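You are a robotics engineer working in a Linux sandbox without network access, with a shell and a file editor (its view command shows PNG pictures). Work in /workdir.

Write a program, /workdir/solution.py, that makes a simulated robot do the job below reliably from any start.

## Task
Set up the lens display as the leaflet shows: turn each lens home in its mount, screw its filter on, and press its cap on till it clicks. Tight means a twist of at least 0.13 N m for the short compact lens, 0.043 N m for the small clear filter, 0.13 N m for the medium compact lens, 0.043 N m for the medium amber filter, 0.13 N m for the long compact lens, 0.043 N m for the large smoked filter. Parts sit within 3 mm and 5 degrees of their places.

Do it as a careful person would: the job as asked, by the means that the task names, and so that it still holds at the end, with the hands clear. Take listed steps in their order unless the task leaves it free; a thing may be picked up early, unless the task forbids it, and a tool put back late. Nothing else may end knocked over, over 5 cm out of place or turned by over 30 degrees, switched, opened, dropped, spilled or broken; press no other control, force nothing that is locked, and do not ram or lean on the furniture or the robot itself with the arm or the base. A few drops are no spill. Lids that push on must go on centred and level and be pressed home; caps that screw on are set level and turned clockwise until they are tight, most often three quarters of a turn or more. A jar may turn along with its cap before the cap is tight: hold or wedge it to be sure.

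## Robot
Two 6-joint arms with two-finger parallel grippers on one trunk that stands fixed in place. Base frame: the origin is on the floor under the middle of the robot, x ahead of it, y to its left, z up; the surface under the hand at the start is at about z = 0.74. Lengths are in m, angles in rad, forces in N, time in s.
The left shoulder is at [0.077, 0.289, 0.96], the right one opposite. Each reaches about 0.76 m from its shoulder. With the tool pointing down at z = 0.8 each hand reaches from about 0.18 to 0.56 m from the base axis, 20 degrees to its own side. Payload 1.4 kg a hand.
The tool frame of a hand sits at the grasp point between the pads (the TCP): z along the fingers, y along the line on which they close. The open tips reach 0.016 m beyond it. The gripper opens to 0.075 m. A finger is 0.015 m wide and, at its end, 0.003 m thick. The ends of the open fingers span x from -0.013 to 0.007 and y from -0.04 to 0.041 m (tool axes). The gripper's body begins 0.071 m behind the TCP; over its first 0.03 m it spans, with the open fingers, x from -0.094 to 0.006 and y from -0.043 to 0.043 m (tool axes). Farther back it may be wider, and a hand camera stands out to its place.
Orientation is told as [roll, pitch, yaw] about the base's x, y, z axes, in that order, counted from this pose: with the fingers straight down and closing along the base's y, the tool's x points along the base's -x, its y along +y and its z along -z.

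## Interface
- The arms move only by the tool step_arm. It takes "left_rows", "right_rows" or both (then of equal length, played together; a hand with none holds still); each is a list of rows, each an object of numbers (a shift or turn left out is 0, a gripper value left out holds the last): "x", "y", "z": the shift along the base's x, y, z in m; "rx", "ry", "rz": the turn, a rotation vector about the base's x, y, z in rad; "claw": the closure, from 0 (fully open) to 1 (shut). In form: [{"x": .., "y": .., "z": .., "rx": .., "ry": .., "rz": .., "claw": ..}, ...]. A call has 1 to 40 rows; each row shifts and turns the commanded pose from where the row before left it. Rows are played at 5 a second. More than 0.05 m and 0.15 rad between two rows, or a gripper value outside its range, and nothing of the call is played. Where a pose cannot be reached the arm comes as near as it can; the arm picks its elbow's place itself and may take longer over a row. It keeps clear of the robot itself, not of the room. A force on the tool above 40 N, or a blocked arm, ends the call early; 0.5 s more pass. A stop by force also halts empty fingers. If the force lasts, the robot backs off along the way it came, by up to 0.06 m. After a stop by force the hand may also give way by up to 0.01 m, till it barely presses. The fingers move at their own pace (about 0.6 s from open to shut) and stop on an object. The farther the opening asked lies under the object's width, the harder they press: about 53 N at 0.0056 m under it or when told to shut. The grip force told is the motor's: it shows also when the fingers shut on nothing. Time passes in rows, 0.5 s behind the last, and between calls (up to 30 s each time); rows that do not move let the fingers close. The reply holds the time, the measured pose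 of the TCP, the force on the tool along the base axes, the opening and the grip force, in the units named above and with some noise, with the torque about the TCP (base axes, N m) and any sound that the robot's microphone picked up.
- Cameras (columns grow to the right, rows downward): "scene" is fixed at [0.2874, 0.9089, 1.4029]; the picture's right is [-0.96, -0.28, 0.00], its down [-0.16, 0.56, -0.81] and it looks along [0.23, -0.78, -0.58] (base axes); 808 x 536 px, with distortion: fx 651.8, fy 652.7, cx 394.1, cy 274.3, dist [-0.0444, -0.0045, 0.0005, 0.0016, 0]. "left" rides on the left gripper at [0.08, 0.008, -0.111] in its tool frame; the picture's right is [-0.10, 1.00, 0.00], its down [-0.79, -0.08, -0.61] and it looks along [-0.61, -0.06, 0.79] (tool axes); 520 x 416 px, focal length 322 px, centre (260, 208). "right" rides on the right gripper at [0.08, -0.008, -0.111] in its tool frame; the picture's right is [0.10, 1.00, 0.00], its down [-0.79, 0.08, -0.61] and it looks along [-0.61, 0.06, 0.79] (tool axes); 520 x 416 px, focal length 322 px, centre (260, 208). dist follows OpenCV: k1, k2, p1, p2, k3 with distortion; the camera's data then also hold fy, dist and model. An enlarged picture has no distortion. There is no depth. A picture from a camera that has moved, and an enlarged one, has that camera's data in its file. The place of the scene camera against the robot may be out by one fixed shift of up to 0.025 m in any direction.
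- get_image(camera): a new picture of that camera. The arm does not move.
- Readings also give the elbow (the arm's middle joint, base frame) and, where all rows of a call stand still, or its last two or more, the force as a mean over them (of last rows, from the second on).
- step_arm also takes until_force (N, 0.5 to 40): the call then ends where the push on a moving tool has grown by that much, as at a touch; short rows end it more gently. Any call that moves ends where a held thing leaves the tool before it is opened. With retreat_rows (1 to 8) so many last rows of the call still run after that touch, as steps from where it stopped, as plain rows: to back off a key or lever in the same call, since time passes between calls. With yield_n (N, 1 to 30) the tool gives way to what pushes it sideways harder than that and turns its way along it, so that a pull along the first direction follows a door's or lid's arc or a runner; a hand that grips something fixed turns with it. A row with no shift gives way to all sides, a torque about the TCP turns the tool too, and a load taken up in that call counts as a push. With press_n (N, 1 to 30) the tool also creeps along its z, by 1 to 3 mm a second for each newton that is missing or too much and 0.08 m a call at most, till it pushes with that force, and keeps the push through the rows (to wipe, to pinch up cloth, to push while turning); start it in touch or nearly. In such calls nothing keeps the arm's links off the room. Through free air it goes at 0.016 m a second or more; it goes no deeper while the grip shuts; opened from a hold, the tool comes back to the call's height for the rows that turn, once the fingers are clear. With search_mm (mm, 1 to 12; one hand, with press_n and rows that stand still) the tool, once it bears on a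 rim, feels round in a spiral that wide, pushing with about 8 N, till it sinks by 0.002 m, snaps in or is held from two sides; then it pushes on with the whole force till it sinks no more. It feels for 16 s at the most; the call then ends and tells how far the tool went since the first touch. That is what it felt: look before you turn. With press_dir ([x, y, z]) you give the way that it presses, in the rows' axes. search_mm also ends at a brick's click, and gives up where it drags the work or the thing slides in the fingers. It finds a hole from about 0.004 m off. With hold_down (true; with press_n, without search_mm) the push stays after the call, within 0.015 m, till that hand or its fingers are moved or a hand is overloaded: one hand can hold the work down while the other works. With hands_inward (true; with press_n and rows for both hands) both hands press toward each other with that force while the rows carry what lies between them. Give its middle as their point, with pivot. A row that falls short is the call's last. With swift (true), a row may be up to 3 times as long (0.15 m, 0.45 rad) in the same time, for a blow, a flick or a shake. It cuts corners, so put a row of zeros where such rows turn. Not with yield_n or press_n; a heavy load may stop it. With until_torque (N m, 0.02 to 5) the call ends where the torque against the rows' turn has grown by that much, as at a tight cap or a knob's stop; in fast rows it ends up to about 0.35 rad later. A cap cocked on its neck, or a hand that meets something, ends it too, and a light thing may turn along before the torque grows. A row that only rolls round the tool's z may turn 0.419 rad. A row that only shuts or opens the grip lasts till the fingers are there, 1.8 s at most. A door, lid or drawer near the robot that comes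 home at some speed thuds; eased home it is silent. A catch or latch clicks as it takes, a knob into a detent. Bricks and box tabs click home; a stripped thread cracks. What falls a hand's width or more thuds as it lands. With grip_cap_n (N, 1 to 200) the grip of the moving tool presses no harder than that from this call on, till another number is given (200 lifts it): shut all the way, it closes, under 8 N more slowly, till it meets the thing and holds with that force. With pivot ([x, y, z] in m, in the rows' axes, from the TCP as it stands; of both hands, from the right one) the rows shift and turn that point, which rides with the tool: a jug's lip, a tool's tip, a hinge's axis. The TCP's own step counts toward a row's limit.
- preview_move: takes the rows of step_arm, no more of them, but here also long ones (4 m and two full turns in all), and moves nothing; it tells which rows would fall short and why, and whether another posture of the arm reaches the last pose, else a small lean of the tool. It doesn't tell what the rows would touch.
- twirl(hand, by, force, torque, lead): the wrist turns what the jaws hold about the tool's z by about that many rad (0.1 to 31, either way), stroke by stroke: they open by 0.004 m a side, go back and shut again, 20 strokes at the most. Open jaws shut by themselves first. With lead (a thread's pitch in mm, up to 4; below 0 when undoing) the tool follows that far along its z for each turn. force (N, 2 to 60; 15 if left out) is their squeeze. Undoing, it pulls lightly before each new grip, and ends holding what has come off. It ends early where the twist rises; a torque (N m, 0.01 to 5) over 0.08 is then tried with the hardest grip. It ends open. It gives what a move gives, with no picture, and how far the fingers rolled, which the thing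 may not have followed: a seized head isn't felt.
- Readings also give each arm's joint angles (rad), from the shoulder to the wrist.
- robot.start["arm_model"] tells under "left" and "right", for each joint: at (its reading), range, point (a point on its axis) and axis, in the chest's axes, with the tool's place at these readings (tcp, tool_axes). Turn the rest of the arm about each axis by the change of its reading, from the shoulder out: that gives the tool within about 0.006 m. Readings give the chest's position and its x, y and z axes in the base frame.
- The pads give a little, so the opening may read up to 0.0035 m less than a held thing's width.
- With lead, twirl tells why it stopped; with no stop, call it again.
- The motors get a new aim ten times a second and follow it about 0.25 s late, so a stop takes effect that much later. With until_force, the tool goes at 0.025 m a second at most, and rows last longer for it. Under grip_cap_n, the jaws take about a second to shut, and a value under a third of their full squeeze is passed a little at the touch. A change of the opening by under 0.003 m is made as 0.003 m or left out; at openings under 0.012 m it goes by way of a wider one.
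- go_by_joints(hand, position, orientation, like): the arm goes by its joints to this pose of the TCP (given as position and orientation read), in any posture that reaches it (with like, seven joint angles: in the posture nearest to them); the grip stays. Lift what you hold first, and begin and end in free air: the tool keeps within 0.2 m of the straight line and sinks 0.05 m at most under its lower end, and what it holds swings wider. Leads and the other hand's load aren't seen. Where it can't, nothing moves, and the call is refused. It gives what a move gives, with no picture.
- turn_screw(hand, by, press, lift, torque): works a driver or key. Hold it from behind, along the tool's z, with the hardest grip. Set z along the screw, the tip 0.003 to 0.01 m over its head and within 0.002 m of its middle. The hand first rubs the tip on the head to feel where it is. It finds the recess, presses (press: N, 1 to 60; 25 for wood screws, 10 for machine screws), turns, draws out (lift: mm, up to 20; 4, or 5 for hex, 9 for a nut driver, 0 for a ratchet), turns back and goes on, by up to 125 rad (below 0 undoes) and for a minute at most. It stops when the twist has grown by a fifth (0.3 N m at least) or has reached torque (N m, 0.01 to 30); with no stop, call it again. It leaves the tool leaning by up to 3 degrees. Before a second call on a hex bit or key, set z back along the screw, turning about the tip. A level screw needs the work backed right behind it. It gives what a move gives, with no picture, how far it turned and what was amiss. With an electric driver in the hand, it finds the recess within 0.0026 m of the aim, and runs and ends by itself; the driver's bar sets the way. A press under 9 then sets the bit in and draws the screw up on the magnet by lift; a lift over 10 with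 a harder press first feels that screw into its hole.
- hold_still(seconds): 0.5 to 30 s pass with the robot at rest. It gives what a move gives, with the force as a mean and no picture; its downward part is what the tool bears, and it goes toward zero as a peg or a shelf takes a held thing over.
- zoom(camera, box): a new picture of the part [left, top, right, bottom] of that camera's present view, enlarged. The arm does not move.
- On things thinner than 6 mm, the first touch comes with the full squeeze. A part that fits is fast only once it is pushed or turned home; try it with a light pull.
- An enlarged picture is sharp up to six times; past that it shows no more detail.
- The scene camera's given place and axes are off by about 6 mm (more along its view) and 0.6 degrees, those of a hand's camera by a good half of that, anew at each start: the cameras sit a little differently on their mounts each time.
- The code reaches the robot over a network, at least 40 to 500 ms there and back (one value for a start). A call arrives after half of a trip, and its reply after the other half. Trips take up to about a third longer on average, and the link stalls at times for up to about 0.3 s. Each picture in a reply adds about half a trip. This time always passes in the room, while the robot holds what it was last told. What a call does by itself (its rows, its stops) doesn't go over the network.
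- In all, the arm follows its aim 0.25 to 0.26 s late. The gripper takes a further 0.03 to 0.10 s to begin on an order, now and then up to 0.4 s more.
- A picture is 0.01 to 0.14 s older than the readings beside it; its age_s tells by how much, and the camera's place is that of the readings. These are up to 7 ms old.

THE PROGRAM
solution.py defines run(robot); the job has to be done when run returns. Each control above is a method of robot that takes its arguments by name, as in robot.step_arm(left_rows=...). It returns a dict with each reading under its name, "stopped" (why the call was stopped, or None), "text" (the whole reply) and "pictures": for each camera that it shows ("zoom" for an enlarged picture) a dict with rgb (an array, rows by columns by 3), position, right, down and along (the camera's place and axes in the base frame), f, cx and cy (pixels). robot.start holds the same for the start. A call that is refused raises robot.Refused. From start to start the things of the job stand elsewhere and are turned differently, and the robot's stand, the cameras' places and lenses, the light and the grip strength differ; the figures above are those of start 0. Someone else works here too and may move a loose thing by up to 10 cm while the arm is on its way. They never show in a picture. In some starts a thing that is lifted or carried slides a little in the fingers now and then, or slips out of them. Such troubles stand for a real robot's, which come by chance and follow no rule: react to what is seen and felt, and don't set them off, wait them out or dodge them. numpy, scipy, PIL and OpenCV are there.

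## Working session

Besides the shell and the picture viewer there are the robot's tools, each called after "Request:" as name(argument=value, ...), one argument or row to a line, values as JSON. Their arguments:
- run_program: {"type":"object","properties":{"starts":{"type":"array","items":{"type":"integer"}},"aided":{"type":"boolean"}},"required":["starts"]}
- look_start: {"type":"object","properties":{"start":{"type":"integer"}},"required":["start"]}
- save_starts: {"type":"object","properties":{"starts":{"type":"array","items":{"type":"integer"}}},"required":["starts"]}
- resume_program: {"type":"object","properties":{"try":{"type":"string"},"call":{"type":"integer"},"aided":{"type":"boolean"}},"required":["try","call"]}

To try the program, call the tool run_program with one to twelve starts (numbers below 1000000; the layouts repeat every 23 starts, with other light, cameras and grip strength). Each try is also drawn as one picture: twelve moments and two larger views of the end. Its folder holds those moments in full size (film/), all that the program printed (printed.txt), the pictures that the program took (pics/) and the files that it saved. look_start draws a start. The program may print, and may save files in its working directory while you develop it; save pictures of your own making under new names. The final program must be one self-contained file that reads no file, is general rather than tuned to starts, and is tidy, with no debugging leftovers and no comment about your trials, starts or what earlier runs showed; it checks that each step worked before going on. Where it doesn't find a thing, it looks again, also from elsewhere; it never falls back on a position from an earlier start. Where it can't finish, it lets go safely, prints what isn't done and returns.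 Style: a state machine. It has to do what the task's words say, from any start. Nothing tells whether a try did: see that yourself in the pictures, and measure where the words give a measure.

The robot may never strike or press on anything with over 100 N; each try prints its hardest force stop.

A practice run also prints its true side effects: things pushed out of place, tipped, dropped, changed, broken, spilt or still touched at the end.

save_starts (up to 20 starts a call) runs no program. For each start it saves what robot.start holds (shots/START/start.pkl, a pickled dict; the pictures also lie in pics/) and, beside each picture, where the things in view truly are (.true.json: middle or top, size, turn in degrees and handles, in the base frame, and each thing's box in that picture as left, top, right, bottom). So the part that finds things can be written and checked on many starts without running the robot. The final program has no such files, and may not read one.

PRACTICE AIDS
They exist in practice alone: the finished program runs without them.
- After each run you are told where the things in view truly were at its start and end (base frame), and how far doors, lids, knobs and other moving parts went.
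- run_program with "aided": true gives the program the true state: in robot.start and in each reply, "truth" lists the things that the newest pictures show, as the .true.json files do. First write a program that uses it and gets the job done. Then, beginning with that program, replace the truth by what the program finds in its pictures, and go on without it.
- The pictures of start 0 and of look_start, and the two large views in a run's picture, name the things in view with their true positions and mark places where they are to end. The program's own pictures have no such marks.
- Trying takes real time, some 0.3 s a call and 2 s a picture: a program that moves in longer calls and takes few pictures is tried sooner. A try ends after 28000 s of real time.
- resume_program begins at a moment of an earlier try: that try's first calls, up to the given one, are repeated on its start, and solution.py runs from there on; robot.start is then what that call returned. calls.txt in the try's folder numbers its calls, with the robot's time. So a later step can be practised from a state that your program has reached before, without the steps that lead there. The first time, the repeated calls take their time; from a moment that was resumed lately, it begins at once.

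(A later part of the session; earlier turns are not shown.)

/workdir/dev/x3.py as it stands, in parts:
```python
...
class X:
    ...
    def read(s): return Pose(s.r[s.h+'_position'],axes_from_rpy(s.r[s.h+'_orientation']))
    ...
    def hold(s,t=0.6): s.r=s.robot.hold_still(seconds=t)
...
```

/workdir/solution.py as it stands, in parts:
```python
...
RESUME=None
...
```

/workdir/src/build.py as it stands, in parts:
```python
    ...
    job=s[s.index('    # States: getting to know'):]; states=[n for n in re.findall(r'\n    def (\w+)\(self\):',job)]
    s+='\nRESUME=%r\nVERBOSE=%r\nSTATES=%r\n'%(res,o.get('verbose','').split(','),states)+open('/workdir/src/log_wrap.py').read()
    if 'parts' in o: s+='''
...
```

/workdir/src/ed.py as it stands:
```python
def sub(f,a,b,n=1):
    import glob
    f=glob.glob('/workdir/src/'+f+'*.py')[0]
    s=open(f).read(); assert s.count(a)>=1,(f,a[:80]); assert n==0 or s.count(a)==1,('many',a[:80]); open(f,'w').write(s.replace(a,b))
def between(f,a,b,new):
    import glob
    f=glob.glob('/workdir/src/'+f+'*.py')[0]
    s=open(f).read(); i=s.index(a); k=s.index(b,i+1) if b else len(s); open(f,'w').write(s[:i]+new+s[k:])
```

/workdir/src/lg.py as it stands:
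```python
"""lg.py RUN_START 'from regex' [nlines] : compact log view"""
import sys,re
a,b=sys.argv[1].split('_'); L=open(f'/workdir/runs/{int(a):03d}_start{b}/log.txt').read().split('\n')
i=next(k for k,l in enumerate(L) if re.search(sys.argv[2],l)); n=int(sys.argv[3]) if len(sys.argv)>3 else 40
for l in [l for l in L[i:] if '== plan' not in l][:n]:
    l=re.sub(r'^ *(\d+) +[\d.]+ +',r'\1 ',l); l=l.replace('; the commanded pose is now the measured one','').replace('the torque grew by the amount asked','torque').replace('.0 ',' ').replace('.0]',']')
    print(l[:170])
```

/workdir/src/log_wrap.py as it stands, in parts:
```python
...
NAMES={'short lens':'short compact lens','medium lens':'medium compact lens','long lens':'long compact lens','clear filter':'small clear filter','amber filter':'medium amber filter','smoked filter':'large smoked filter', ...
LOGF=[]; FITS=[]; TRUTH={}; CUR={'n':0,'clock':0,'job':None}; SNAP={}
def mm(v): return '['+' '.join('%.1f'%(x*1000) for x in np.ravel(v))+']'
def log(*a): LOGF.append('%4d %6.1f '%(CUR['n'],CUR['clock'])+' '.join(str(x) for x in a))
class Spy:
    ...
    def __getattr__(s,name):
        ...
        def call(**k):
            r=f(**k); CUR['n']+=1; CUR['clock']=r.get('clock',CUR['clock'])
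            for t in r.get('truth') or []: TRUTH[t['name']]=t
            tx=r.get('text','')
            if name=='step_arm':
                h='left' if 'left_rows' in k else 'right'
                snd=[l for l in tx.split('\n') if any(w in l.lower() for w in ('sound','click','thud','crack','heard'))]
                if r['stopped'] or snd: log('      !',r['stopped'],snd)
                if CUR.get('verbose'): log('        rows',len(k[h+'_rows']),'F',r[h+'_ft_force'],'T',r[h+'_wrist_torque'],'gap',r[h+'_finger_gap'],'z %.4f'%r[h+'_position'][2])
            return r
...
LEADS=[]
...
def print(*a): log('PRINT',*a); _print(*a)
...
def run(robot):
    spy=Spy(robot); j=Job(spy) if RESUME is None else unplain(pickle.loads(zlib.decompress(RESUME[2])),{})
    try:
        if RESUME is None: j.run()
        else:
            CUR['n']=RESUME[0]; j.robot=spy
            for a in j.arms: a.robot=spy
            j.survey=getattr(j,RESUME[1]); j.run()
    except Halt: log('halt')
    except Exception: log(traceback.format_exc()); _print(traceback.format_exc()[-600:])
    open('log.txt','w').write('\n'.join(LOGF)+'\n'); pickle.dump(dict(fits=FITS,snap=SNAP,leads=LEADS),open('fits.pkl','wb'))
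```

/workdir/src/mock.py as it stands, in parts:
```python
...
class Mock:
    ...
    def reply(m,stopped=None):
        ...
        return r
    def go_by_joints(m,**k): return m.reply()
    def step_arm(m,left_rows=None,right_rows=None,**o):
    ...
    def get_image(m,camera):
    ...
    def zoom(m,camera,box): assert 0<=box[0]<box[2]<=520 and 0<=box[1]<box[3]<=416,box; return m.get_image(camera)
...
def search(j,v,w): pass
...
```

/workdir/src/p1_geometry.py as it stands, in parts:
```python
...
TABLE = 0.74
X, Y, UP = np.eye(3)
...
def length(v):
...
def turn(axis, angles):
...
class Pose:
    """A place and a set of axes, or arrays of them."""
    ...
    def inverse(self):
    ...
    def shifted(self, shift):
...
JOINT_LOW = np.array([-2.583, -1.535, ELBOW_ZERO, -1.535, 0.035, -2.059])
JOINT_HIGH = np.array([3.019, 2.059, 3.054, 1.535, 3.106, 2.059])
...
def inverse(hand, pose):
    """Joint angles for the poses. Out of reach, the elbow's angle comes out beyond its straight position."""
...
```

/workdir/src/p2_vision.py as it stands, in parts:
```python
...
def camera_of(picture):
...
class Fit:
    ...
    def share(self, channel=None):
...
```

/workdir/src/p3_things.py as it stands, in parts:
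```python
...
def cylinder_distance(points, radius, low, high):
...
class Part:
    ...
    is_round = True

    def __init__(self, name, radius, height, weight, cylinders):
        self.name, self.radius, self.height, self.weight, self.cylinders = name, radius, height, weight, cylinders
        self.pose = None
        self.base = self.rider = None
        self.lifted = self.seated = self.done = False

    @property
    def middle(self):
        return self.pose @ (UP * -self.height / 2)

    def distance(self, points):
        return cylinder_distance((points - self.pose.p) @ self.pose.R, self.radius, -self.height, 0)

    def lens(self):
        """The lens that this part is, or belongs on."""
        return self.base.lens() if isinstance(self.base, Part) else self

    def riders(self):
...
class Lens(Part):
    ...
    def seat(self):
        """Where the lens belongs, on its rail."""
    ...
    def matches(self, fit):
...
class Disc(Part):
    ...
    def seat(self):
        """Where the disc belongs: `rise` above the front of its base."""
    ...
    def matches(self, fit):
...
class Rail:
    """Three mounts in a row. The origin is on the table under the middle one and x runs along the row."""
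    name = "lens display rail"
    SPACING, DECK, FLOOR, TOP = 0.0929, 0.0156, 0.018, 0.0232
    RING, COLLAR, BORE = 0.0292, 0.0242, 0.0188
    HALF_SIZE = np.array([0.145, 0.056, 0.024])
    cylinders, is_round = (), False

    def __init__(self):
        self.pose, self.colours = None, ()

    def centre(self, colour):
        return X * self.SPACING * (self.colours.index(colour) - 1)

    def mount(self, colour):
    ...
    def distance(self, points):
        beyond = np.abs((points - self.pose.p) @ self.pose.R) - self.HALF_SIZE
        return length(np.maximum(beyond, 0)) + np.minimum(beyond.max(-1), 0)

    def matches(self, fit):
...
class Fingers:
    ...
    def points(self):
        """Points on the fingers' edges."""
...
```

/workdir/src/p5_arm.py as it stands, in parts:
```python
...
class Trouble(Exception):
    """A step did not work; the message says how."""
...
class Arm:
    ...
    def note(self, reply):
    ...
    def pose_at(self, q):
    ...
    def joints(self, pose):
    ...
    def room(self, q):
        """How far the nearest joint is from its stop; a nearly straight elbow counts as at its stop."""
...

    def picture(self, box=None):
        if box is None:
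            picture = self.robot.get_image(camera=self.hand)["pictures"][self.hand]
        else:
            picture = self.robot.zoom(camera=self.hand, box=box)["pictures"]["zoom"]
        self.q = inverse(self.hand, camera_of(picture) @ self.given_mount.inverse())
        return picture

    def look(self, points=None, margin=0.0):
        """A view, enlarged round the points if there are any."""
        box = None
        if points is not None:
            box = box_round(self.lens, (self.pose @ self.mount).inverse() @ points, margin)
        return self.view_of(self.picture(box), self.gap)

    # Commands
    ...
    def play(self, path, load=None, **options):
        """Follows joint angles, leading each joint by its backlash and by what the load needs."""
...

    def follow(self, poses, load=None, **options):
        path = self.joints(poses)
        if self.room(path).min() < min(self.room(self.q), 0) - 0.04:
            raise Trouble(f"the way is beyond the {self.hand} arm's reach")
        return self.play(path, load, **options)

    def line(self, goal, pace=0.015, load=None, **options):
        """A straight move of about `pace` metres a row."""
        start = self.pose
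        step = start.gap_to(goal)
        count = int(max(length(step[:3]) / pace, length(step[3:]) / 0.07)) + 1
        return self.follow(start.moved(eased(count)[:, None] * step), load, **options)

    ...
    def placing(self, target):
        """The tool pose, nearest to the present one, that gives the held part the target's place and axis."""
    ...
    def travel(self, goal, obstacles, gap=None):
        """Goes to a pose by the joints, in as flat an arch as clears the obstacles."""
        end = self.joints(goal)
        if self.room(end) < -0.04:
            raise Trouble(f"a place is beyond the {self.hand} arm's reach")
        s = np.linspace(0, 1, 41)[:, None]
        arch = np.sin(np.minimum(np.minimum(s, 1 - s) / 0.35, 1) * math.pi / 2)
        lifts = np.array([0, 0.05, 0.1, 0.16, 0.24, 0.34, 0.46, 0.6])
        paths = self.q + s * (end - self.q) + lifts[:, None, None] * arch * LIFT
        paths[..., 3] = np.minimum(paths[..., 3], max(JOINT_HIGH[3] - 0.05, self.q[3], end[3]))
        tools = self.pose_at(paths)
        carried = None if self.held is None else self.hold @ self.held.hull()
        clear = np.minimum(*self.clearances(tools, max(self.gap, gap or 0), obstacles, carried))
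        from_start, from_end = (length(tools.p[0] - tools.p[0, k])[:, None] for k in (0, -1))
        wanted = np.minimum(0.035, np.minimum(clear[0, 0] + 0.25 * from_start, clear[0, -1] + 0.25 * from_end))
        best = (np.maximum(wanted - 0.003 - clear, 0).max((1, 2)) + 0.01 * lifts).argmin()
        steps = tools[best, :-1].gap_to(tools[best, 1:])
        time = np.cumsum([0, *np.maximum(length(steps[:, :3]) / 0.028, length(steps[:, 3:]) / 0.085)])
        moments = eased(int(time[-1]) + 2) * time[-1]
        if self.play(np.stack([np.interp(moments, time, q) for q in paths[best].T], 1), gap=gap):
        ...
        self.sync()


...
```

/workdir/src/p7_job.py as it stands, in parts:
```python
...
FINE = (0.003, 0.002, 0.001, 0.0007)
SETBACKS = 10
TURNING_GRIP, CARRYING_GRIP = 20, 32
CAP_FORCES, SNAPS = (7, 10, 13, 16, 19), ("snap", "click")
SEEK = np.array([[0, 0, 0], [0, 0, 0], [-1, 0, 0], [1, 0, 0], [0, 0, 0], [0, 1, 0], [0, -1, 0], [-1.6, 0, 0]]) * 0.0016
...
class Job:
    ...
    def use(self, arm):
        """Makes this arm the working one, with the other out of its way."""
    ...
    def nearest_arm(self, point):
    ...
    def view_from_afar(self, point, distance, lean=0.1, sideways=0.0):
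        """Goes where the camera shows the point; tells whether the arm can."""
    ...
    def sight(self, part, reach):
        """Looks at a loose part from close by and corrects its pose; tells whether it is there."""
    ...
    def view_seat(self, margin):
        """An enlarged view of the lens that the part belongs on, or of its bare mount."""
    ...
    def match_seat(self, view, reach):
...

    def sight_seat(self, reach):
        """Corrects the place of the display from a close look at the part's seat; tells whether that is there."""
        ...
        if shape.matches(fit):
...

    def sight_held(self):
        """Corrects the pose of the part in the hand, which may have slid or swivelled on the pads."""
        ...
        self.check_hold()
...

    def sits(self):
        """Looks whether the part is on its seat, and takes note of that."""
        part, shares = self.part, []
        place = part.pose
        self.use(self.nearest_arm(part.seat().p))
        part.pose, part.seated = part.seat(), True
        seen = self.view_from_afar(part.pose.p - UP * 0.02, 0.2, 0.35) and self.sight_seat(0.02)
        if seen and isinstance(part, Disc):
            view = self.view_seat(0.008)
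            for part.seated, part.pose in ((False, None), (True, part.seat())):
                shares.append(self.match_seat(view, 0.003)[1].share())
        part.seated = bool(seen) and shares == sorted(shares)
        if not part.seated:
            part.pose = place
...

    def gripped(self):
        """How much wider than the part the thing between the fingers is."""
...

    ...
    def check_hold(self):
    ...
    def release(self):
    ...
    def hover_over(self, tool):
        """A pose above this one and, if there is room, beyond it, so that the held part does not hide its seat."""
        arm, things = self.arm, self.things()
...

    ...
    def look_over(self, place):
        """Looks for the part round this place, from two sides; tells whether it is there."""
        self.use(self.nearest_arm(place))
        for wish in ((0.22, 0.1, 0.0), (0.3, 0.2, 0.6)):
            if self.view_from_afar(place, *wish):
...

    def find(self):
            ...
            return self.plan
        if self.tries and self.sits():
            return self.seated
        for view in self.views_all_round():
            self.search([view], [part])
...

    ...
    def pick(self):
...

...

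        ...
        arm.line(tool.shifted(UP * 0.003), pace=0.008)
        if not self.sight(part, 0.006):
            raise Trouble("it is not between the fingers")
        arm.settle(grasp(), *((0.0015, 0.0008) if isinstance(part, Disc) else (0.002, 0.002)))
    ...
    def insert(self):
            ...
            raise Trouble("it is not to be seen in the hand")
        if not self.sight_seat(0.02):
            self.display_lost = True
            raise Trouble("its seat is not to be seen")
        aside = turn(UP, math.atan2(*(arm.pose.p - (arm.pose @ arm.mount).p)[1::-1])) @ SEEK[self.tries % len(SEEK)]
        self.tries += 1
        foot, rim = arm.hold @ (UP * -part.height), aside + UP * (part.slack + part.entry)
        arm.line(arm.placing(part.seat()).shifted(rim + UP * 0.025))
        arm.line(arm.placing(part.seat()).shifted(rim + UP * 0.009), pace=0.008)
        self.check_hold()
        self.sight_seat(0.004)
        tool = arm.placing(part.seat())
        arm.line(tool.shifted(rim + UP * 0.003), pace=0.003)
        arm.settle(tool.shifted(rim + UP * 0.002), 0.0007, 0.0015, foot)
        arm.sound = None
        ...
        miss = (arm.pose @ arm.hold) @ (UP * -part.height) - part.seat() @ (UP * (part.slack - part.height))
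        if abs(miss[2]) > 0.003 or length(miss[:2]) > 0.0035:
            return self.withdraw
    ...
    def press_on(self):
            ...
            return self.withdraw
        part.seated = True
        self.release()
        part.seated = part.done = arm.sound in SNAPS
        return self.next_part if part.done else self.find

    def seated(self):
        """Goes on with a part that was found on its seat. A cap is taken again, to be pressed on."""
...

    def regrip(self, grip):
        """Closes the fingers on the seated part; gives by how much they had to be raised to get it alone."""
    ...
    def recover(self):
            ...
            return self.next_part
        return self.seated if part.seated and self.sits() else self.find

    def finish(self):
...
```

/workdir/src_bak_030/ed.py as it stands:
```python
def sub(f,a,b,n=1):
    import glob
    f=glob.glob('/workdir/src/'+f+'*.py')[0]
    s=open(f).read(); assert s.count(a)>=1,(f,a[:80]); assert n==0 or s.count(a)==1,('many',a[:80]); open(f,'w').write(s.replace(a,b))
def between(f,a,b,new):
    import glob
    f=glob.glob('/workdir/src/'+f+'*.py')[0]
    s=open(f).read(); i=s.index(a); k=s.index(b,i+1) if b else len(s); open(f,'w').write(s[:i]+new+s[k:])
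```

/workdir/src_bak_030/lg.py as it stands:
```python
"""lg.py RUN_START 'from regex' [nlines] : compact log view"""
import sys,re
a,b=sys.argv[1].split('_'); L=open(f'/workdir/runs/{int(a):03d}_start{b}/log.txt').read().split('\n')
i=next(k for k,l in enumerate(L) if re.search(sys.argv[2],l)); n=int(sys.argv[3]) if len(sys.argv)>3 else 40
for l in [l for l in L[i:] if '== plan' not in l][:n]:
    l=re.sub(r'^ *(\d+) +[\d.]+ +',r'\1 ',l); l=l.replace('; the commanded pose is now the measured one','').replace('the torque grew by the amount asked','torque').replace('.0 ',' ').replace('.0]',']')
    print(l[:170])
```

```bash
cd /workdir/src; cp -r . ../src_bak_031; python - <<'E'
from ed import *
# --- rail: deck and collars
sub('p3','HALF_SIZE = np.array([0.145, 0.056, 0.024])','HALF_SIZE = np.array([0.145, 0.056, DECK])')
sub('p3','''        beyond = np.abs((points - self.pose.p) @ self.pose.R) - self.HALF_SIZE
        return length(np.maximum(beyond, 0)) + np.minimum(beyond.max(-1), 0)
''','''        points = np.abs((points - self.pose.p) @ self.pose.R)
        beyond = points - self.HALF_SIZE
        from_mount = points - np.multiply.outer(points[..., 0] > self.SPACING / 2, X * self.SPACING)
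        return np.minimum(length(np.maximum(beyond, 0)) + np.minimum(beyond.max(-1), 0),
                          cylinder_distance(from_mount, self.COLLAR, 0, self.TOP))
''')
# --- arm
between('p5','    def picture(self, box=None):','    def look(self','''    def picture(self, box=None):
        """A picture taken at rest, for the camera's place is that of a later moment than the picture."""
        for _ in range(4):
            before = self.pose
            if box is None:
                picture = self.robot.get_image(camera=self.hand)["pictures"][self.hand]
            else:
                picture = self.robot.zoom(camera=self.hand, box=box)["pictures"]["zoom"]
            self.q = inverse(self.hand, camera_of(picture) @ self.given_mount.inverse())
            if length(self.pose.p - before.p) < 0.0005:
                break
            self.note(self.robot.hold_still(seconds=0.5))
        return picture

''')
between('p5','    def follow(self, poses','    def line(self','''    def follow(self, poses, load=None, **options):
        return self.play(self.within_reach(poses), load, **options)

''')
sub('p5','''    @property
    def pose(self):
        return self.pose_at(self.q)
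''','''    def within_reach(self, pose):
        return np.clip(self.joints(pose), JOINT_LOW + np.eye(6)[2] * 0.06, JOINT_HIGH)

    @property
    def pose(self):
        return self.pose_at(self.q)
''')
sub('p5','''        end = self.joints(goal)
        if self.room(end) < -0.04:
            raise Trouble(f"a place is beyond the {self.hand} arm's reach")
''','''        end = self.within_reach(goal)
''')
# --- job
between('p7','    def sight_seat(self, reach):','    def sight_held','''    def sight_seat(self, reach, least=0.0):
        """Corrects the place of the display from a close look at the part's seat; tells whether that is there."""
        shape, fit = self.match_seat(self.view_seat(reach + 0.004), reach)
        if not shape.matches(fit) or fit.share() < least:
            return False
        lens = self.part.lens()
        near = shape.pose.inverse() @ (lens.pose.p if lens.seated else self.rail.mount(lens.colour).p)
        shift = fit.pose @ near - shape.pose @ near
        for thing in (self.rail, *(part for part in self.parts if part.seated)):
            thing.pose = thing.pose.shifted(shift)
        return True

    def close_in(self, goal):
        """Goes to goal(), a pose near the seat, and looks again till a look hardly changes where that is."""
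        for _ in range(4):
            before = goal()
            self.arm.line(before, pace=0.008)
            if not (self.sight_seat(0.004) or self.sight_seat(0.025)):
                raise Trouble("its seat does not show from close by")
            if length(goal().p - before.p) < 0.004:
                return

''')
sub('p7','''0.2, 0.35) and self.sight_seat(0.02)
        if seen and isinstance(part, Disc):''','''0.2, 0.35)
        seen = seen and self.sight_seat(0.02, WELL_SEATED if isinstance(part, Lens) else 0)
        if seen and isinstance(part, Disc):''')
sub('p7','SETBACKS = 10\n','SETBACKS, WELL_SEATED = 10, 0.72\n')
sub('p7','''so that the held part does not hide its seat."""''','''so that the held part shows clear of its seat."""''')
between('p7','''        if not self.sight_seat(0.02):
            self.display_lost = True''','        tool = arm.placing(part.seat())\n','''        aside = turn(UP, math.atan2(*(arm.pose.p - (arm.pose @ arm.mount).p)[1::-1])) @ SEEK[self.tries % len(SEEK)]
        foot, rim = arm.hold @ (UP * -part.height), aside + UP * (part.slack + part.entry)
        arm.line(arm.placing(part.seat()).shifted(rim + UP * 0.028))
        self.check_hold()
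        if not self.sight_seat(0.025):
            self.display_lost = True
            raise Trouble("its seat is not to be seen")
        self.tries += 1
        self.close_in(lambda: arm.placing(part.seat()).shifted(rim + UP * 0.009))
''')
sub('p7','if abs(miss[2]) > 0.003 or length(miss[:2]) > 0.0035:','if not -0.007 < miss[2] < 0.003 or length(miss[:2]) > 0.0035:')
sub('p7','''        if not self.sight_seat(0.02):
            raise Trouble("it is not to be seen on its seat")
        arm.line((Pose(part.pose.p) @ grips[0]).shifted(UP * 0.004), pace=0.008)
        self.sight_seat(0.004)
''','''        if not self.sight_seat(0.02, 0.6):
            raise Trouble("it is not to be seen on its seat")
        self.close_in(lambda: (Pose(part.pose.p) @ grips[0]).shifted(UP * 0.006))
''')
sub('p7','''        if not self.sight(part, 0.006):
            raise''','''        if not (self.sight(part, 0.006) or self.sight(part, 0.02)):
            raise''')
s=open('log_wrap.py').read()
s=s.replace("            tx=r.get('text','')\n","""            tx=r.get('text',''); j=CUR['job']
            if j and j.part and j.arm:
                a=j.arm; pic=list(r.get('pictures',{}).values()) if name in('zoom','get_image') else []; t=TRUTH.get(NAMES[j.part.name])
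                TRACE.append(dict(n=CUR['n'],call=name,clock=r.get('clock'),hand=a.hand,part=j.part.name,pos=r.get(a.hand+'_position'),ori=r.get(a.hand+'_orientation'),cam=[(p['position'],p['right'],p['down'],p['along'],p.get('age_s')) for p in pic],true=t and (t['centre'],t['tilt'],t['yaw']),hold=(a.hold.p,a.hold.R) if a.held else None,offsets=a.offsets,shift=a.shift,aim=a.aim,F=r.get(a.hand+'_ft_force')))
            if name=='hold_still': log('    still moving')
""").replace("LOGF=[];","TRACE=[]; LOGF=[];").replace("    try:\n        if RESUME is None: j.run()","    CUR['job']=j\n    try:\n        if RESUME is None: j.run()").replace("leads=LEADS)","leads=LEADS,trace=TRACE)")
open('log_wrap.py','w').write(s)
s=open('mock.py').read().replace("    def go_by_joints","    def hold_still(m,**k): return m.reply()\n    def go_by_joints"); open('mock.py','w').write(s)
E
timeout 500 python mock.py 1 2>&1 | tail -4; python build.py
```

```text
2003 lines
long lens: it does not come tight
The lens display is set up.
 503  655.1 PRINT The lens display is set up.
2003 lines
```

```bash
cd /workdir/src; python - <<'E'
from ed import *
between('p7','    def sits(self):','    def gripped','''    def sits(self):
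        """Whether the part shows on its seat: a lens true in its mount, a disc in the outline of its lens."""
        part, shares = self.part, []
        if isinstance(part, Lens):
            return self.sight_seat(0.02, WELL_SEATED)
        if not self.sight_seat(0.02):
            return False
        view = self.view_seat(0.008)
        for part.seated, part.pose in ((False, None), (True, part.seat())):
            shares.append(self.match_seat(view, 0.003)[1].share())
        return shares[1] > shares[0]

''')
sub('p7','''        if self.tries and self.sits():
            return self.seated
''','')
between('p7','    def seated(self):','    def regrip','')
sub('p7','''        return self.seated if part.seated and self.sits() else self.find
''','''        near_seat = part.pose is not None and length(part.pose.p - part.seat().p) < 0.07
        return self.inspect if near_seat else self.find

    def inspect(self):
        """Looks whether the part is on its seat, rests awry on it, or is gone. A loose cap is taken again."""
        part = self.part
        self.use(self.nearest_arm(part.seat().p))
        part.pose, part.seated = part.seat(), True
        there = self.view_from_afar(part.pose.p - UP * 0.02, 0.2, 0.35) and self.sits()
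        part.seated = there and not isinstance(part, Cap)
        if part.seated:
            return self.tighten
        return self.plan if there or self.sight(part, 0.02) else self.find
''')
sub('p7','''        part.seated = True
        self.release()
        part.seated = part.done = arm.sound in SNAPS
        return self.next_part if part.done else self.find
''','''        part.pose, part.seated = part.seat(), True
        self.release()
        if arm.sound not in SNAPS:
            raise Trouble("it sprang off again")
        part.done = True
        return self.next_part
''')
sub('p7','''        self.use(self.nearest_arm(place))
        for wish in ((0.22''','''        place = np.minimum(place, [np.inf, np.inf, TABLE + 0.04])
        self.use(self.nearest_arm(place))
        for wish in ((0.22''')
E
timeout 500 python mock.py 1 2>&1 | tail -4; python build.py
```

```text
2004 lines
long lens: it does not come tight
The lens display is set up.
 503  655.1 PRINT The lens display is set up.
2004 lines
```

Request:
run_program(
  starts=[0,1,5,6,8,9,14,18],
  aided=true,
)

```text
start 0: the program ran to its end; ended at 3879 s after 3409 calls; force stops 0; side effects: none; picture: runs/032_start0/film.png
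truly, at the start (base frame, m): lens display rail middle [0.382, 0.076, 0.752], turned 2.0 degrees; short compact lens middle [0.513, 0.229, 0.76], turned 151.0 degrees; small clear filter middle [0.485, -0.248, 0.759], turned -85.0 degrees; small pinch cap middle [0.503, -0.138, 0.759], turned -80.0 degrees; medium compact lens middle [0.601, 0.127, 0.767], turned -83.0 degrees; medium amber filter middle [0.393, -0.117, 0.759], turned -65.0 degrees; medium pinch cap middle [0.549, -0.203, 0.759], turned -66.0 degrees; long compact lens middle [0.75, 0.514, 0.769], turned -56.0 degrees; large smoked filter middle [0.439, -0.182, 0.759], turned -45.0 degrees; large pinch cap middle [0.457, -0.072, 0.759], turned -52.0 degrees; filter board middle [0.471, -0.16, 0.747], turned -55.0 degrees; lens holder middle [0.535, 0.42, 0.747], turned -122.0 degrees
truly, at the end (base frame, m): lens display rail middle [0.382, 0.076, 0.752], turned 2.0 degrees; medium compact lens middle [0.381, 0.085, 0.785], turned -164.0 degrees; medium amber filter middle [0.381, 0.085, 0.815], turned -58.0 degrees; medium pinch cap middle [0.357, 0.217, 0.745], turned 7.0 degrees; long compact lens middle [0.473, 0.089, 0.797], turned -40.0 degrees; large smoked filter middle [0.473, 0.089, 0.839], turned -24.0 degrees; large pinch cap middle [0.473, 0.089, 0.846], turned -42.0 degrees; lens holder middle [0.545, 0.413, 0.747], turned -127.0 degrees
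long lens: the hand does not get to its place
medium cap: it does not go into its seat
medium cap: it does not go into its seat
medium cap: it does not go into its seat
medium cap: it does not go into its seat
medium cap: it does not go into its seat
medium cap: it does not go into its seat
medium cap: it does not go into its seat
medium cap: it does not go into its seat
medium cap: it does not go into its seat
medium cap: it does not go into its seat
Not done: medium cap

start 1: the program ran to its end; ended at 2214 s after 1818 calls; force stops 0; side effects: none; picture: runs/032_start1/film.png
truly, at the start (base frame, m): lens display rail middle [0.567, 0.031, 0.752], turned 125.0 degrees; short compact lens middle [0.402, 0.322, 0.76], turned 156.0 degrees; small clear filter middle [0.487, -0.404, 0.759], turned -102.0 degrees; small pinch cap middle [0.538, -0.304, 0.759], turned -97.0 degrees; medium compact lens middle [0.688, 0.483, 0.767], turned 142.0 degrees; medium amber filter middle [0.439, -0.251, 0.759], turned -82.0 degrees; medium pinch cap middle [0.562, -0.38, 0.759], turned -83.0 degrees; long compact lens middle [0.641, 0.272, 0.769], turned -130.0 degrees; large smoked filter middle [0.463, -0.327, 0.759], turned -62.0 degrees; large pinch cap middle [0.513, -0.228, 0.759], turned -69.0 degrees; filter board middle [0.5, -0.316, 0.747], turned -72.0 degrees; lens holder middle [0.591, 0.331, 0.747], turned -133.0 degrees
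truly, at the end (base frame, m): lens display rail middle [0.566, 0.031, 0.752], turned 125.0 degrees; short compact lens middle [0.611, -0.05, 0.778], turned 45.0 degrees; small clear filter middle [0.611, -0.05, 0.801], turned -79.0 degrees; small pinch cap middle [0.611, -0.05, 0.808], turned -78.0 degrees; medium compact lens middle [0.559, 0.026, 0.785], turned 26.0 degrees; medium amber filter middle [0.559, 0.026, 0.815], turned -68.0 degrees; medium pinch cap middle [0.559, 0.026, 0.822], turned -44.0 degrees; long compact lens middle [0.506, 0.101, 0.797], turned -10.0 degrees; large smoked filter middle [0.506, 0.101, 0.84], turned 33.0 degrees; large pinch cap middle [0.506, 0.101, 0.847], turned -20.0 degrees; filter board middle [0.5, -0.316, 0.747], turned -72.0 degrees
large cap: it does not go into its seat
The lens display is set up.

start 5: the program ran to its end; ended at 1169 s after 1022 calls; force stops 0; side effects: none; picture: runs/032_start5/film.png
truly, at the start (base frame, m): lens display rail middle [0.357, 0.151, 0.752], turned 19.0 degrees; short compact lens middle [0.439, 0.396, 0.76], turned -125.0 degrees; small clear filter middle [0.445, -0.238, 0.759], turned -82.0 degrees; small pinch cap middle [0.456, -0.127, 0.759], turned -77.0 degrees; medium compact lens middle [0.626, 0.171, 0.767], turned 123.0 degrees; medium amber filter middle [0.346, -0.113, 0.759], turned -62.0 degrees; medium pinch cap middle [0.506, -0.19, 0.759], turned -63.0 degrees; long compact lens middle [0.674, 0.571, 0.769], turned -90.0 degrees; large smoked filter middle [0.395, -0.176, 0.759], turned -42.0 degrees; large pinch cap middle [0.407, -0.064, 0.759], turned -49.0 degrees; filter board middle [0.426, -0.151, 0.747], turned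 -52.0 degrees
truly, at the end (base frame, m): lens display rail middle [0.357, 0.151, 0.752], turned 19.0 degrees; short compact lens middle [0.267, 0.129, 0.778], turned 114.0 degrees; small clear filter middle [0.267, 0.129, 0.801], turned -33.0 degrees; small pinch cap middle [0.267, 0.129, 0.808], turned -37.0 degrees; medium compact lens middle [0.354, 0.159, 0.785], turned 32.0 degrees; medium amber filter middle [0.354, 0.159, 0.815], turned -42.0 degrees; medium pinch cap middle [0.354, 0.159, 0.822], turned -13.0 degrees; long compact lens middle [0.44, 0.19, 0.797], turned 25.0 degrees; large smoked filter middle [0.44, 0.19, 0.84], turned -5.0 degrees; large pinch cap middle [0.44, 0.19, 0.848], turned -17.0 degrees; lens holder middle [0.535, 0.42, 0.747], turned -122.0 degrees
The lens display is set up.

start 6: the program ran to its end; ended at 1474 s after 1246 calls; force stops 0; side effects: show cap medium is still touched; picture: runs/032_start6/film.png
truly, at the start (base frame, m): lens display rail middle [0.512, 0.142, 0.752], turned 14.0 degrees; short compact lens middle [0.59, 0.528, 0.765], turned 78.0 degrees; small clear filter middle [0.472, -0.279, 0.759], turned -63.0 degrees; small pinch cap middle [0.447, -0.171, 0.759], turned -58.0 degrees; medium compact lens middle [0.626, 0.37, 0.767], turned 105.0 degrees; medium amber filter middle [0.337, -0.193, 0.759], turned -43.0 degrees; medium pinch cap middle [0.514, -0.214, 0.759], turned -44.0 degrees; long compact lens middle [0.388, 0.295, 0.769], turned 32.0 degrees; large smoked filter middle [0.405, -0.236, 0.759], turned -23.0 degrees; large pinch cap middle [0.379, -0.127, 0.759], turned -30.0 degrees; lens holder middle [0.517, 0.434, 0.747], turned -104.0 degrees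; filter board middle [0.426, -0.203, 0.747], turned -33.0 degrees
truly, at the end (base frame, m): lens display rail middle [0.512, 0.142, 0.752], turned 14.0 degrees; short compact lens middle [0.421, 0.129, 0.778], turned -11.0 degrees; small clear filter middle [0.421, 0.129, 0.801], turned -27.0 degrees; small pinch cap middle [0.421, 0.129, 0.808], turned -27.0 degrees; medium compact lens middle [0.51, 0.151, 0.785], turned 14.0 degrees; medium amber filter middle [0.51, 0.151, 0.815], turned 14.0 degrees; medium pinch cap middle [0.403, 0.044, 0.907], turned -13.0 degrees; long compact lens middle [0.599, 0.173, 0.797], turned -137.0 degrees; large smoked filter middle [0.599, 0.173, 0.839], turned -14.0 degrees; large pinch cap middle [0.379, -0.127, 0.759], turned -30.0 degrees; filter board middle [0.426, -0.203, 0.747], turned -33.0 degrees; lens holder middle [0.517, 0.434, 0.747], turned -104.0 degrees; leaflet middle [0.793, 0.144, 0.873], turned -86.0 degrees
medium cap: it does not go into its seat
medium cap: the way it sits in the hand, it can't be put there
medium cap: the way it sits in the hand, it can't be put there
medium cap: the way it sits in the hand, it can't be put there
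medium cap: the way it sits in the hand, it can't be put there
medium cap: the way it sits in the hand, it can't be put there
medium cap: the way it sits in the hand, it can't be put there
medium cap: the way it sits in the hand, it can't be put there
medium cap: the way it sits in the hand, it can't be put there
medium cap: the way it sits in the hand, it can't be put there
medium cap: the way it sits in the hand, it can't be put there
medium cap: the way it sits in the hand, it can't be put there
medium cap: the way it sits in the hand, it can't be put there
Not done: medium cap, large cap

start 8: the program ran to its end; ended at 1559 s after 1418 calls; force stops 0; side effects: show cap long is still touched; picture: runs/032_start8/film.png
truly, at the start (base frame, m): lens display rail middle [0.474, 0.027, 0.752], turned -172.0 degrees; short compact lens middle [0.691, 0.035, 0.76], turned -12.0 degrees; small clear filter middle [0.463, -0.388, 0.759], turned -109.0 degrees; small pinch cap middle [0.524, -0.294, 0.759], turned -104.0 degrees; medium compact lens middle [0.566, 0.386, 0.767], turned -86.0 degrees; medium amber filter middle [0.432, -0.231, 0.759], turned -89.0 degrees; medium pinch cap middle [0.539, -0.373, 0.759], turned -90.0 degrees; long compact lens middle [0.644, 0.165, 0.769], turned 12.0 degrees; large smoked filter middle [0.448, -0.309, 0.759], turned -69.0 degrees; large pinch cap middle [0.509, -0.216, 0.759], turned -76.0 degrees; filter board middle [0.486, -0.302, 0.747], turned -79.0 degrees; lens holder middle [0.585, 0.27, 0.747], turned -122.0 degrees
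truly, at the end (base frame, m): lens display rail middle [0.474, 0.027, 0.752], turned -172.0 degrees; short compact lens middle [0.567, 0.031, 0.778], turned -35.0 degrees; small clear filter middle [0.567, 0.031, 0.801], turned -69.0 degrees; small pinch cap middle [0.567, 0.031, 0.808], turned -74.0 degrees; medium compact lens middle [0.476, 0.018, 0.785], turned 163.0 degrees; medium amber filter middle [0.476, 0.018, 0.815], turned -60.0 degrees; medium pinch cap middle [0.476, 0.018, 0.822], turned -40.0 degrees; long compact lens middle [0.385, 0.006, 0.797], turned -25.0 degrees; large smoked filter middle [0.385, 0.006, 0.839], turned -34.0 degrees; large pinch cap middle [0.408, 0.027, 1.049], turned -37.0 degrees; lens holder middle [0.585, 0.27, 0.747], turned -122.0 degrees
large cap: it does not go into its seat
large cap: the way it sits in the hand, it can't be put there
large cap: the way it sits in the hand, it can't be put there
large cap: the way it sits in the hand, it can't be put there
large cap: the way it sits in the hand, it can't be put there
large cap: the way it sits in the hand, it can't be put there
large cap: the way it sits in the hand, it can't be put there
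large cap: the way it sits in the hand, it can't be put there
large cap: the way it sits in the hand, it can't be put there
large cap: the way it sits in the hand, it can't be put there
large cap: the way it sits in the hand, it can't be put there
large cap: the way it sits in the hand, it can't be put there
large cap: the way it sits in the hand, it can't be put there
Not done: large cap

start 9: the program ran to its end; ended at 1375 s after 1344 calls; force stops 0; side effects: none; picture: runs/032_start9/film.png
truly, at the start (base frame, m): lens display rail middle [0.512, 0.101, 0.752], turned -17.0 degrees; short compact lens middle [0.476, 0.41, 0.764], turned -101.0 degrees; small clear filter middle [0.5, -0.309, 0.759], turned -64.0 degrees; small pinch cap middle [0.477, -0.2, 0.759], turned -59.0 degrees; medium compact lens middle [0.66, 0.303, 0.767], turned -149.0 degrees; medium amber filter middle [0.367, -0.219, 0.759], turned -44.0 degrees; medium pinch cap middle [0.543, -0.244, 0.759], turned -45.0 degrees; long compact lens middle [0.673, 0.437, 0.769], turned -52.0 degrees; large smoked filter middle [0.433, -0.264, 0.759], turned -24.0 degrees; large pinch cap middle [0.411, -0.155, 0.759], turned -31.0 degrees; filter board middle [0.455, -0.232, 0.747], turned -34.0 degrees; lens holder middle [0.516, 0.375, 0.747], turned -112.0 degrees
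truly, at the end (base frame, m): lens display rail middle [0.512, 0.102, 0.752], turned -17.0 degrees; short compact lens middle [0.426, 0.137, 0.778], turned 159.0 degrees; small clear filter middle [0.426, 0.137, 0.801], turned -16.0 degrees; small pinch cap middle [0.426, 0.137, 0.808], turned -19.0 degrees; medium compact lens middle [0.514, 0.11, 0.785], turned 129.0 degrees; medium amber filter middle [0.514, 0.11, 0.816], turned 0.0 degrees; medium pinch cap middle [0.514, 0.11, 0.824], turned -15.0 degrees; long compact lens middle [0.602, 0.084, 0.797], turned -146.0 degrees; large smoked filter middle [0.602, 0.084, 0.839], turned 15.0 degrees; large pinch cap middle [0.602, 0.084, 0.846], turned -1.0 degrees; lens holder middle [0.516, 0.375, 0.747], turned -112.0 degrees; filter board middle [0.455, -0.232, 0.747], turned -34.0 degrees
long lens: its seat does not show from close by
The lens display is set up.

start 14: the program ran to its end; ended at 1809 s after 1876 calls; force stops 0; side effects: show cap long is still touched; picture: runs/032_start14/film.png
truly, at the start (base frame, m): lens display rail middle [0.54, 0.056, 0.752], turned 15.0 degrees; short compact lens middle [0.458, 0.399, 0.76], turned 44.0 degrees; small clear filter middle [0.529, -0.363, 0.759], turned -77.0 degrees; small pinch cap middle [0.532, -0.251, 0.759], turned -72.0 degrees; medium compact lens middle [0.767, 0.374, 0.767], turned -167.0 degrees; medium amber filter middle [0.42, -0.246, 0.759], turned -57.0 degrees; medium pinch cap middle [0.586, -0.31, 0.759], turned -58.0 degrees; long compact lens middle [0.652, 0.249, 0.769], turned -147.0 degrees; large smoked filter middle [0.475, -0.304, 0.759], turned -37.0 degrees; large pinch cap middle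 [0.477, -0.193, 0.759], turned -44.0 degrees; lens holder middle [0.585, 0.37, 0.747], turned -122.0 degrees; filter board middle [0.503, -0.278, 0.747], turned -47.0 degrees
truly, at the end (base frame, m): lens display rail middle [0.538, 0.06, 0.752], turned 17.0 degrees; short compact lens middle [0.447, 0.043, 0.778], turned -60.0 degrees; small clear filter middle [0.447, 0.043, 0.801], turned -25.0 degrees; small pinch cap middle [0.447, 0.043, 0.808], turned -30.0 degrees; medium compact lens middle [0.767, 0.374, 0.767], turned -167.0 degrees; medium amber filter middle [0.42, -0.246, 0.759], turned -57.0 degrees; medium pinch cap middle [0.586, -0.31, 0.759], turned -58.0 degrees; long compact lens middle [0.624, 0.095, 0.797], turned 125.0 degrees; large smoked filter middle [0.624, 0.095, 0.839], turned 41.0 degrees; large pinch cap middle [0.523, 0.131, 0.978], turned -13.0 degrees; lens holder middle [0.586, 0.369, 0.747], turned -121.0 degrees; leaflet middle [0.856, -0.026, 0.873], turned -95.0 degrees; filter board middle [0.503, -0.278, 0.747], turned -47.0 degrees
medium lens: no arm can take it where it is
medium lens: no arm can take it where it is
medium lens: no arm can take it where it is
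medium lens: no arm can take it where it is
medium lens: no arm can take it where it is
medium lens: no arm can take it where it is
medium lens: no arm can take it where it is
medium lens: no arm can take it where it is
medium lens: no arm can take it where it is
medium lens: no arm can take it where it is
long lens: the hand does not get to its place
long lens: the hand does not get to its place
long lens: the hand does not get to its place
long lens: the hand does not get to its place
long lens: the hand does not get to its place
long lens: the hand does not get to its place
long lens: the hand does not get to its place
large cap: it does not go into its seat
large cap: the way it sits in the hand, it can't be put there
large cap: the way it sits in the hand, it can't be put there
large cap: the way it sits in the hand, it can't be put there
large cap: the way it sits in the hand, it can't be put there
large cap: the way it sits in the hand, it can't be put there
large cap: the way it sits in the hand, it can't be put there
large cap: the way it sits in the hand, it can't be put there
large cap: the way it sits in the hand, it can't be put there
large cap: the way it sits in the hand, it can't be put there
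large cap: the way it sits in the hand, it can't be put there
large cap: the way it sits in the hand, it can't be put there
large cap: the way it sits in the hand, it can't be put there
Not done: medium lens, amber filter, medium cap, large cap

start 18: the program ran to its end; ended at 2767 s after 2464 calls; force stops 0; side effects: none; picture: runs/032_start18/film.png
truly, at the start (base frame, m): lens display rail middle [0.511, 0.025, 0.752], turned 4.0 degrees; short compact lens middle [0.653, 0.187, 0.76], turned 57.0 degrees; small clear filter middle [0.467, -0.32, 0.759], turned -97.0 degrees; small pinch cap middle [0.507, -0.215, 0.759], turned -92.0 degrees; medium compact lens middle [0.37, 0.203, 0.767], turned 53.0 degrees; medium amber filter middle [0.404, -0.172, 0.759], turned -77.0 degrees; medium pinch cap middle [0.539, -0.289, 0.759], turned -78.0 degrees; long compact lens middle [0.737, 0.265, 0.769], turned 91.0 degrees; large smoked filter middle [0.435, -0.246, 0.759], turned -57.0 degrees; large pinch cap middle [0.476, -0.142, 0.759], turned -64.0 degrees; lens holder middle [0.535, 0.37, 0.747], turned -122.0 degrees
truly, at the end (base frame, m): lens display rail middle [0.511, 0.025, 0.752], turned 4.0 degrees; short compact lens middle [0.418, 0.027, 0.778], turned -36.0 degrees; small clear filter middle [0.418, 0.027, 0.801], turned -46.0 degrees; small pinch cap middle [0.418, 0.027, 0.808], turned -42.0 degrees; medium compact lens middle [0.51, 0.034, 0.785], turned -17.0 degrees; medium amber filter middle [0.51, 0.034, 0.815], turned -56.0 degrees; medium pinch cap middle [0.51, 0.034, 0.822], turned -9.0 degrees; long compact lens middle [0.602, 0.041, 0.797], turned -34.0 degrees; large smoked filter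 middle [0.602, 0.041, 0.84], turned -90.0 degrees; large pinch cap middle [0.602, 0.041, 0.847], turned -45.0 degrees; lens holder middle [0.535, 0.37, 0.747], turned -122.0 degrees; filter board middle [0.471, -0.231, 0.747], turned -67.0 degrees
long lens: no arm can take it where it is
long lens: the hand does not get to its place
long lens: it is not in the fingers
long lens: its seat is not to be seen
long lens: its seat is not to be seen
small cap: it does not go into its seat
small cap: the hand does not get to its place
small cap: no arm can take it where it is
medium cap: it does not go into its seat
large cap: it does not go into its seat
The lens display is set up.
```

```bash
cd /workdir/src; cat > sm.py <<'E'
"""sm.py RUN [starts] [part regex]: per part summary"""
import sys,re,glob
run=int(sys.argv[1]); st=sys.argv[2].split(',') if len(sys.argv)>2 and sys.argv[2]!='-' else None; pat=sys.argv[3] if len(sys.argv)>3 else '.'
for d in sorted(glob.glob(f'/workdir/runs/{run:03d}_start*'),key=lambda d:int(d.split('start')[1])):
    s=d.split('start')[1]
    if st and s not in st: continue
    out={}; part=None; strokes=[]; state=None
    for l in open(d+'/log.txt'):
        m=re.search(r'== (\w+) (\w+ (?:lens|filter|cap))',l)
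        if m:
            state=m[1]
            if state!='next_part':
                part=m[2]; o=out.setdefault(part,dict(t0=int(l.split()[0]),ev=[],st=[]))
                c={'pick':'P','set_down':'D','insert':'I','withdraw':'w','roll':'R','recover':'!','inspect':'?','find':'f','tighten':'T','press_on':'p','find_display':'F'}.get(state,'')
                o['ev'].append(c)
        if part is None: continue
        o['t1']=int(l.split()[0]) if l.split() and l.split()[0].isdigit() else o['t1']
        m=re.search(r'stroke (-?\d+) of',l)
        if m: o['st'].append(int(m[1]))
        if 'heard' in l: o['ev'].append('<'+re.search(r'heard: (\w+)',l)[1]+'>')
        if 'left the tool' in l and state!='tighten': o['ev'].append('<LEFT>')
    for p,o in out.items():
        if re.search(pat,p): print(s,p,'%d-%d'%(o['t0'],o['t1']),''.join(o['ev'])[:70],*([sum(x%360 if x<-20 else x for x in o['st']),o['st']] if o['st'] else []))
E
python sm.py 32 | sed 's/, /,/g'
```

```text
0 short lens 174-256 fPIT 63 [61,2]
0 medium lens 256-354 fPIT 66 [63,3]
0 long lens 354-697 fRRRRPP!fRPPDPIT 62 [61,1]
0 clear filter 697-827 PIT 729 [-175,113,180,164,81,6]
0 amber filter 827-970 PIT 738 [-180,91,112,134,179,41,1]
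0 smoked filter 970-1135 PIT 726 [150,121,179,-180,94,2]
0 small cap 1135-1206 PIp<snap>
0 medium cap 1206-3333 PIpwIpwIpwIpw!DPIpwIpwIpwIpw!DPIpwIpwIpwIpw!DPIpwIpwIpwIpw!DPIpwIpwIpw
0 large cap 3333-3409 PIp<snap>
1 short lens 184-315 fPDPIT 64 [63,1]
1 medium lens 315-586 fRRPfPDPDPIT 64 [63,1]
1 long lens 586-741 fPDPIT 64 [62,2]
1 clear filter 741-955 PIT 743 [80,80,80,64,80,79,80,80,79,36,5]
1 amber filter 955-1175 PIT 739 [80,80,80,80,79,80,80,80,80,19,1]
1 smoked filter 1175-1312 PIT 315 [130,46,130,9]
1 small cap 1312-1373 PIp<snap>
1 medium cap 1373-1531 PIpwIpwIp<snap>
1 large cap 1531-1818 PIpwIpwIpwIpw!DPIp<snap>
5 short lens 161-267 fPIT 64 [63,1]
5 medium lens 267-358 fPIwIT 62 [61,1]
5 long lens 358-550 fRPDPDPIT 61 [60,1]
5 clear filter 550-686 PIT 727 [170,170,166,170,50,1]
5 amber filter 686-792 PIT 720 [180,180,180,179,1]
5 smoked filter 792-866 PIT 4 [4]
5 small cap 866-922 PIp<snap>
5 medium cap 922-968 PIp<snap>
5 large cap 968-1022 PIp<snap>
6 short lens 182-287 fPIT 69 [65,4]
6 medium lens 287-391 fPIT 65 [64,1]
6 long lens 391-523 fPDPIT 63 [62,1]
6 clear filter 523-645 PIT 739 [148,179,180,72,159,1]
6 amber filter 645-790 PIT 724 [180,24,35,-179,-180,123,1]
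6 smoked filter 790-1004 PIT 760 [20,100,100,100,100,99,100,99,40,2]
6 small cap 1004-1066 PIp<snap>
6 medium cap 1066-1246 PIpwIpwIpwIpw!D!D!D!D!D!D!D!D!D!D!D!D
8 short lens 156-328 fPDPIT 63 [61,2]
8 medium lens 328-437 fPIT 64 [61,3]
8 long lens 437-634 fPDPIwIT 65 [63,2]
8 clear filter 634-854 PIT 723 [75,75,75,33,63,74,74,75,75,75,27,2]
8 amber filter 854-988 PIT 723 [125,125,125,125,126,92,5]
8 smoked filter 988-1131 PIT 742 [25,-176,99,23,-175,-175,40,1]
8 small cap 1131-1181 PIp<snap>
8 medium cap 1181-1246 PIp<snap>
8 large cap 1246-1418 PIpwIpwIpwIpw!D!D!D!D!D!D!D!D!D!D!D!D
9 short lens 186-274 fPIT 64 [61,3]
9 medium lens 274-388 fPIT 63 [62,1]
9 long lens 388-627 fPDPI!DPIT 63 [62,1]
9 clear filter 627-769 PIT 721 [163,179,179,144,47,9]
9 amber filter 769-873 PIT 7 [7]
9 smoked filter 873-1098 PDPIT 724 [80,79,79,80,80,80,80,80,79,7]
9 small cap 1098-1163 PIp<snap>
9 medium cap 1163-1230 PIp<snap>
9 large cap 1230-1344 PIpwIp<snap>
14 short lens 160-297 fPIwIT 63 [61,2]
14 medium lens 297-527 f!f!f!f!f!f!f!f!f!f!
14 long lens 527-1164 fPDP!fP!fP!fP!fP!fP!fP!fPDPIT 68 [65,3]
14 clear filter 1164-1300 PIT 719 [14,179,-180,123,150,64,9]
14 smoked filter 1300-1529 PPDPIT 719 [80,80,80,79,79,80,79,79,80,3]
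14 small cap 1529-1631 PIpwIp<snap>
14 large cap 1631-1876 PIpwIpwIpwIpw!D!D!D!D!D!D!D!D!D!D!D!D
18 short lens 158-263 fPIT 64 [62,2]
18 medium lens 263-368 fPIT 64 [62,2]
18 long lens 368-994 fRRRRR!fPDPDPI!DP<LEFT>!fPI!DFfPI!DFfPIT 63 [59,4]
18 clear filter 994-1154 PIT 724 [32,-176,-175,-176,136,3]
18 amber filter 1154-1301 PIT 730 [19,109,110,110,110,110,110,49,3]
18 smoked filter 1301-1440 PIT 90 [19,69,2]
18 small cap 1440-1961 PIpwIpwIpwIpw!DPIpwIpwIpwI!D!fPIp<snap>
18 medium cap 1961-2180 PIpwIpwIpwIpw!DPIp<snap>
18 large cap 2180-2464 PIpwIpwIpwIpw!DPIp<snap>
```

```bash
cd /workdir/src; python lg.py 32_6 '== pick medium cap' 62 | grep -v "== press_on\|== withdraw"
```

```text
1066 == pick medium cap right [521.1 -217.8 749.9] true [514 -214 759] tilt 0 yaw -44.0
1069 match#53 medium cap  OK 0.85 79 d [-7.5 0.4 6] tilt 0.6
1070 settle [0.8 0.1 -0.1] -> [0.8 0.1 -0.1] rot 0.2 calls 0
1072 match#54 medium cap  OK 0.94 87 d [-0.5 0.8 -0.3] tilt 0.7
1074 settle [-3.2 -1 2.8] -> [0.8 -1.2 -0.4] rot 0.3 calls 2
1075 grip [47.5] 28.2 moved [-1.1 0.8 -0.6]
1076 == insert medium cap right [513.2 -216.6 755.6] true [510 -214 803] tilt 1 yaw -43.0
1080 still moving
1082 still moving
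1084 still moving
1086 still moving
1086 match#55 medium cap held OK 0.95 57 d [-1.1 -0 1.4] tilt 0.9
1089 still moving
1091 still moving
1093 still moving
1095 still moving
1095 match#56 medium lens  OK 0.91 152 d [-0.8 -0 -0.4] tilt 0.2
1098 still moving
1100 still moving
1102 still moving
1104 still moving
1104 match#57 medium lens  OK 0.95 163 d [-1.9 0.6 0.9] tilt 0.2
1105 settle [-0.1 -0.7 -1.4] -> [-0.1 -0.7 -1.4] rot 0.3 calls 0
1109 lower [-0.6 -0.7 -1.4] rot 0.3 calls 4 true [510 151 823] tilt 1 yaw -4.0
1110 press [-0. -0. -7.] moved [0.5 -1.1 -0.4] rot 0.1 F [1.3, 0.5, 6.9] gap [47.5]
1111 press [ -0.  -0. -10.] moved [-1.1 -0.5 -1.7] rot 0.1 F [1.5, 1.1, 11.3] gap [47.5]
1112 press [ -0.  -0. -13.] moved [-2 -1.4 -3.3] rot 0.5 F [-0.2, 1.0, 13.7] gap [47.5]
1113 ! stopped in row 2 (right hand): the arm was blocked (hand on something outside) []
1113 press [ -0.  -0. -16.] moved [1 0.1 1.5] rot 0.4 F [-1.9, -2.5, 5.1] gap [47.5]
1115 == insert medium cap right [510.7 151.9 830.4] true [507 148 836] tilt 2 yaw -4.0
1117 sync moved [2.6 2.6 9.7] lead [ 0.2 -0.7 -1.3 -0.4  0.7  0.4] [ 0.2 -0.6  0.2 -0.8  0.6  0.3]
1119 still moving
1121 still moving
1123 still moving
1125 still moving
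1125 match#58 medium cap held OK 0.95 52 d [0.3 0.6 0.4] tilt 0.3
1128 still moving
1130 still moving
1132 still moving
1134 still moving
1134 match#59 medium lens  OK 0.87 129 d [3 -1.4 -1.3] tilt 0.3
1137 still moving
1139 still moving
1141 still moving
1143 still moving
1143 match#60 medium lens  OK 0.91 145 d [-0.4 -1.3 0.2] tilt 0.1
1147 settle [-1.4 -0.3 0.1] -> [-0.2 -0.5 -1.5] rot 0.2 calls 3
1151 lower [-1.1 -0.1 -0.4] rot 0.3 calls 4 true [511 151 823] tilt 0 yaw -13.0
1152 press [-0. -0. -7.] moved [-1.1 0.6 -0.2] rot 0.1 F [0.4, 1.1, 7.9] gap [47.5]
1153 press [ -0.  -0. -10.] moved [-2 0.3 -1.5] rot 0.3 F [1.4, 0.9, 9.3] gap [47.5]
1154 press [ -0.  -0. -13.] moved [-3.8 -0 -3.6] rot 0.8 F [-1.7, -0.3, 13.4] gap [47.5]
1155 ! stopped in row 2 (right hand): the arm was blocked (hand on something outside) []
1155 press [ -0.  -0. -16.] moved [-1.9 1.4 1.3] rot 0.3 F [-1.1, -1.9, 5] gap [47.4]
1157 == insert medium cap right [512 152.5 835.7] true [507 148 835] tilt 2 yaw -10.0
1159 sync moved [4.4 2 10] lead [-0.2 -0.9 -2.4  0.6  0.4 -0.2] [-0.  -0.8 -0.9  0.4  0.5 -0.1]
1161 still moving
1163 still moving
1165 still moving
```

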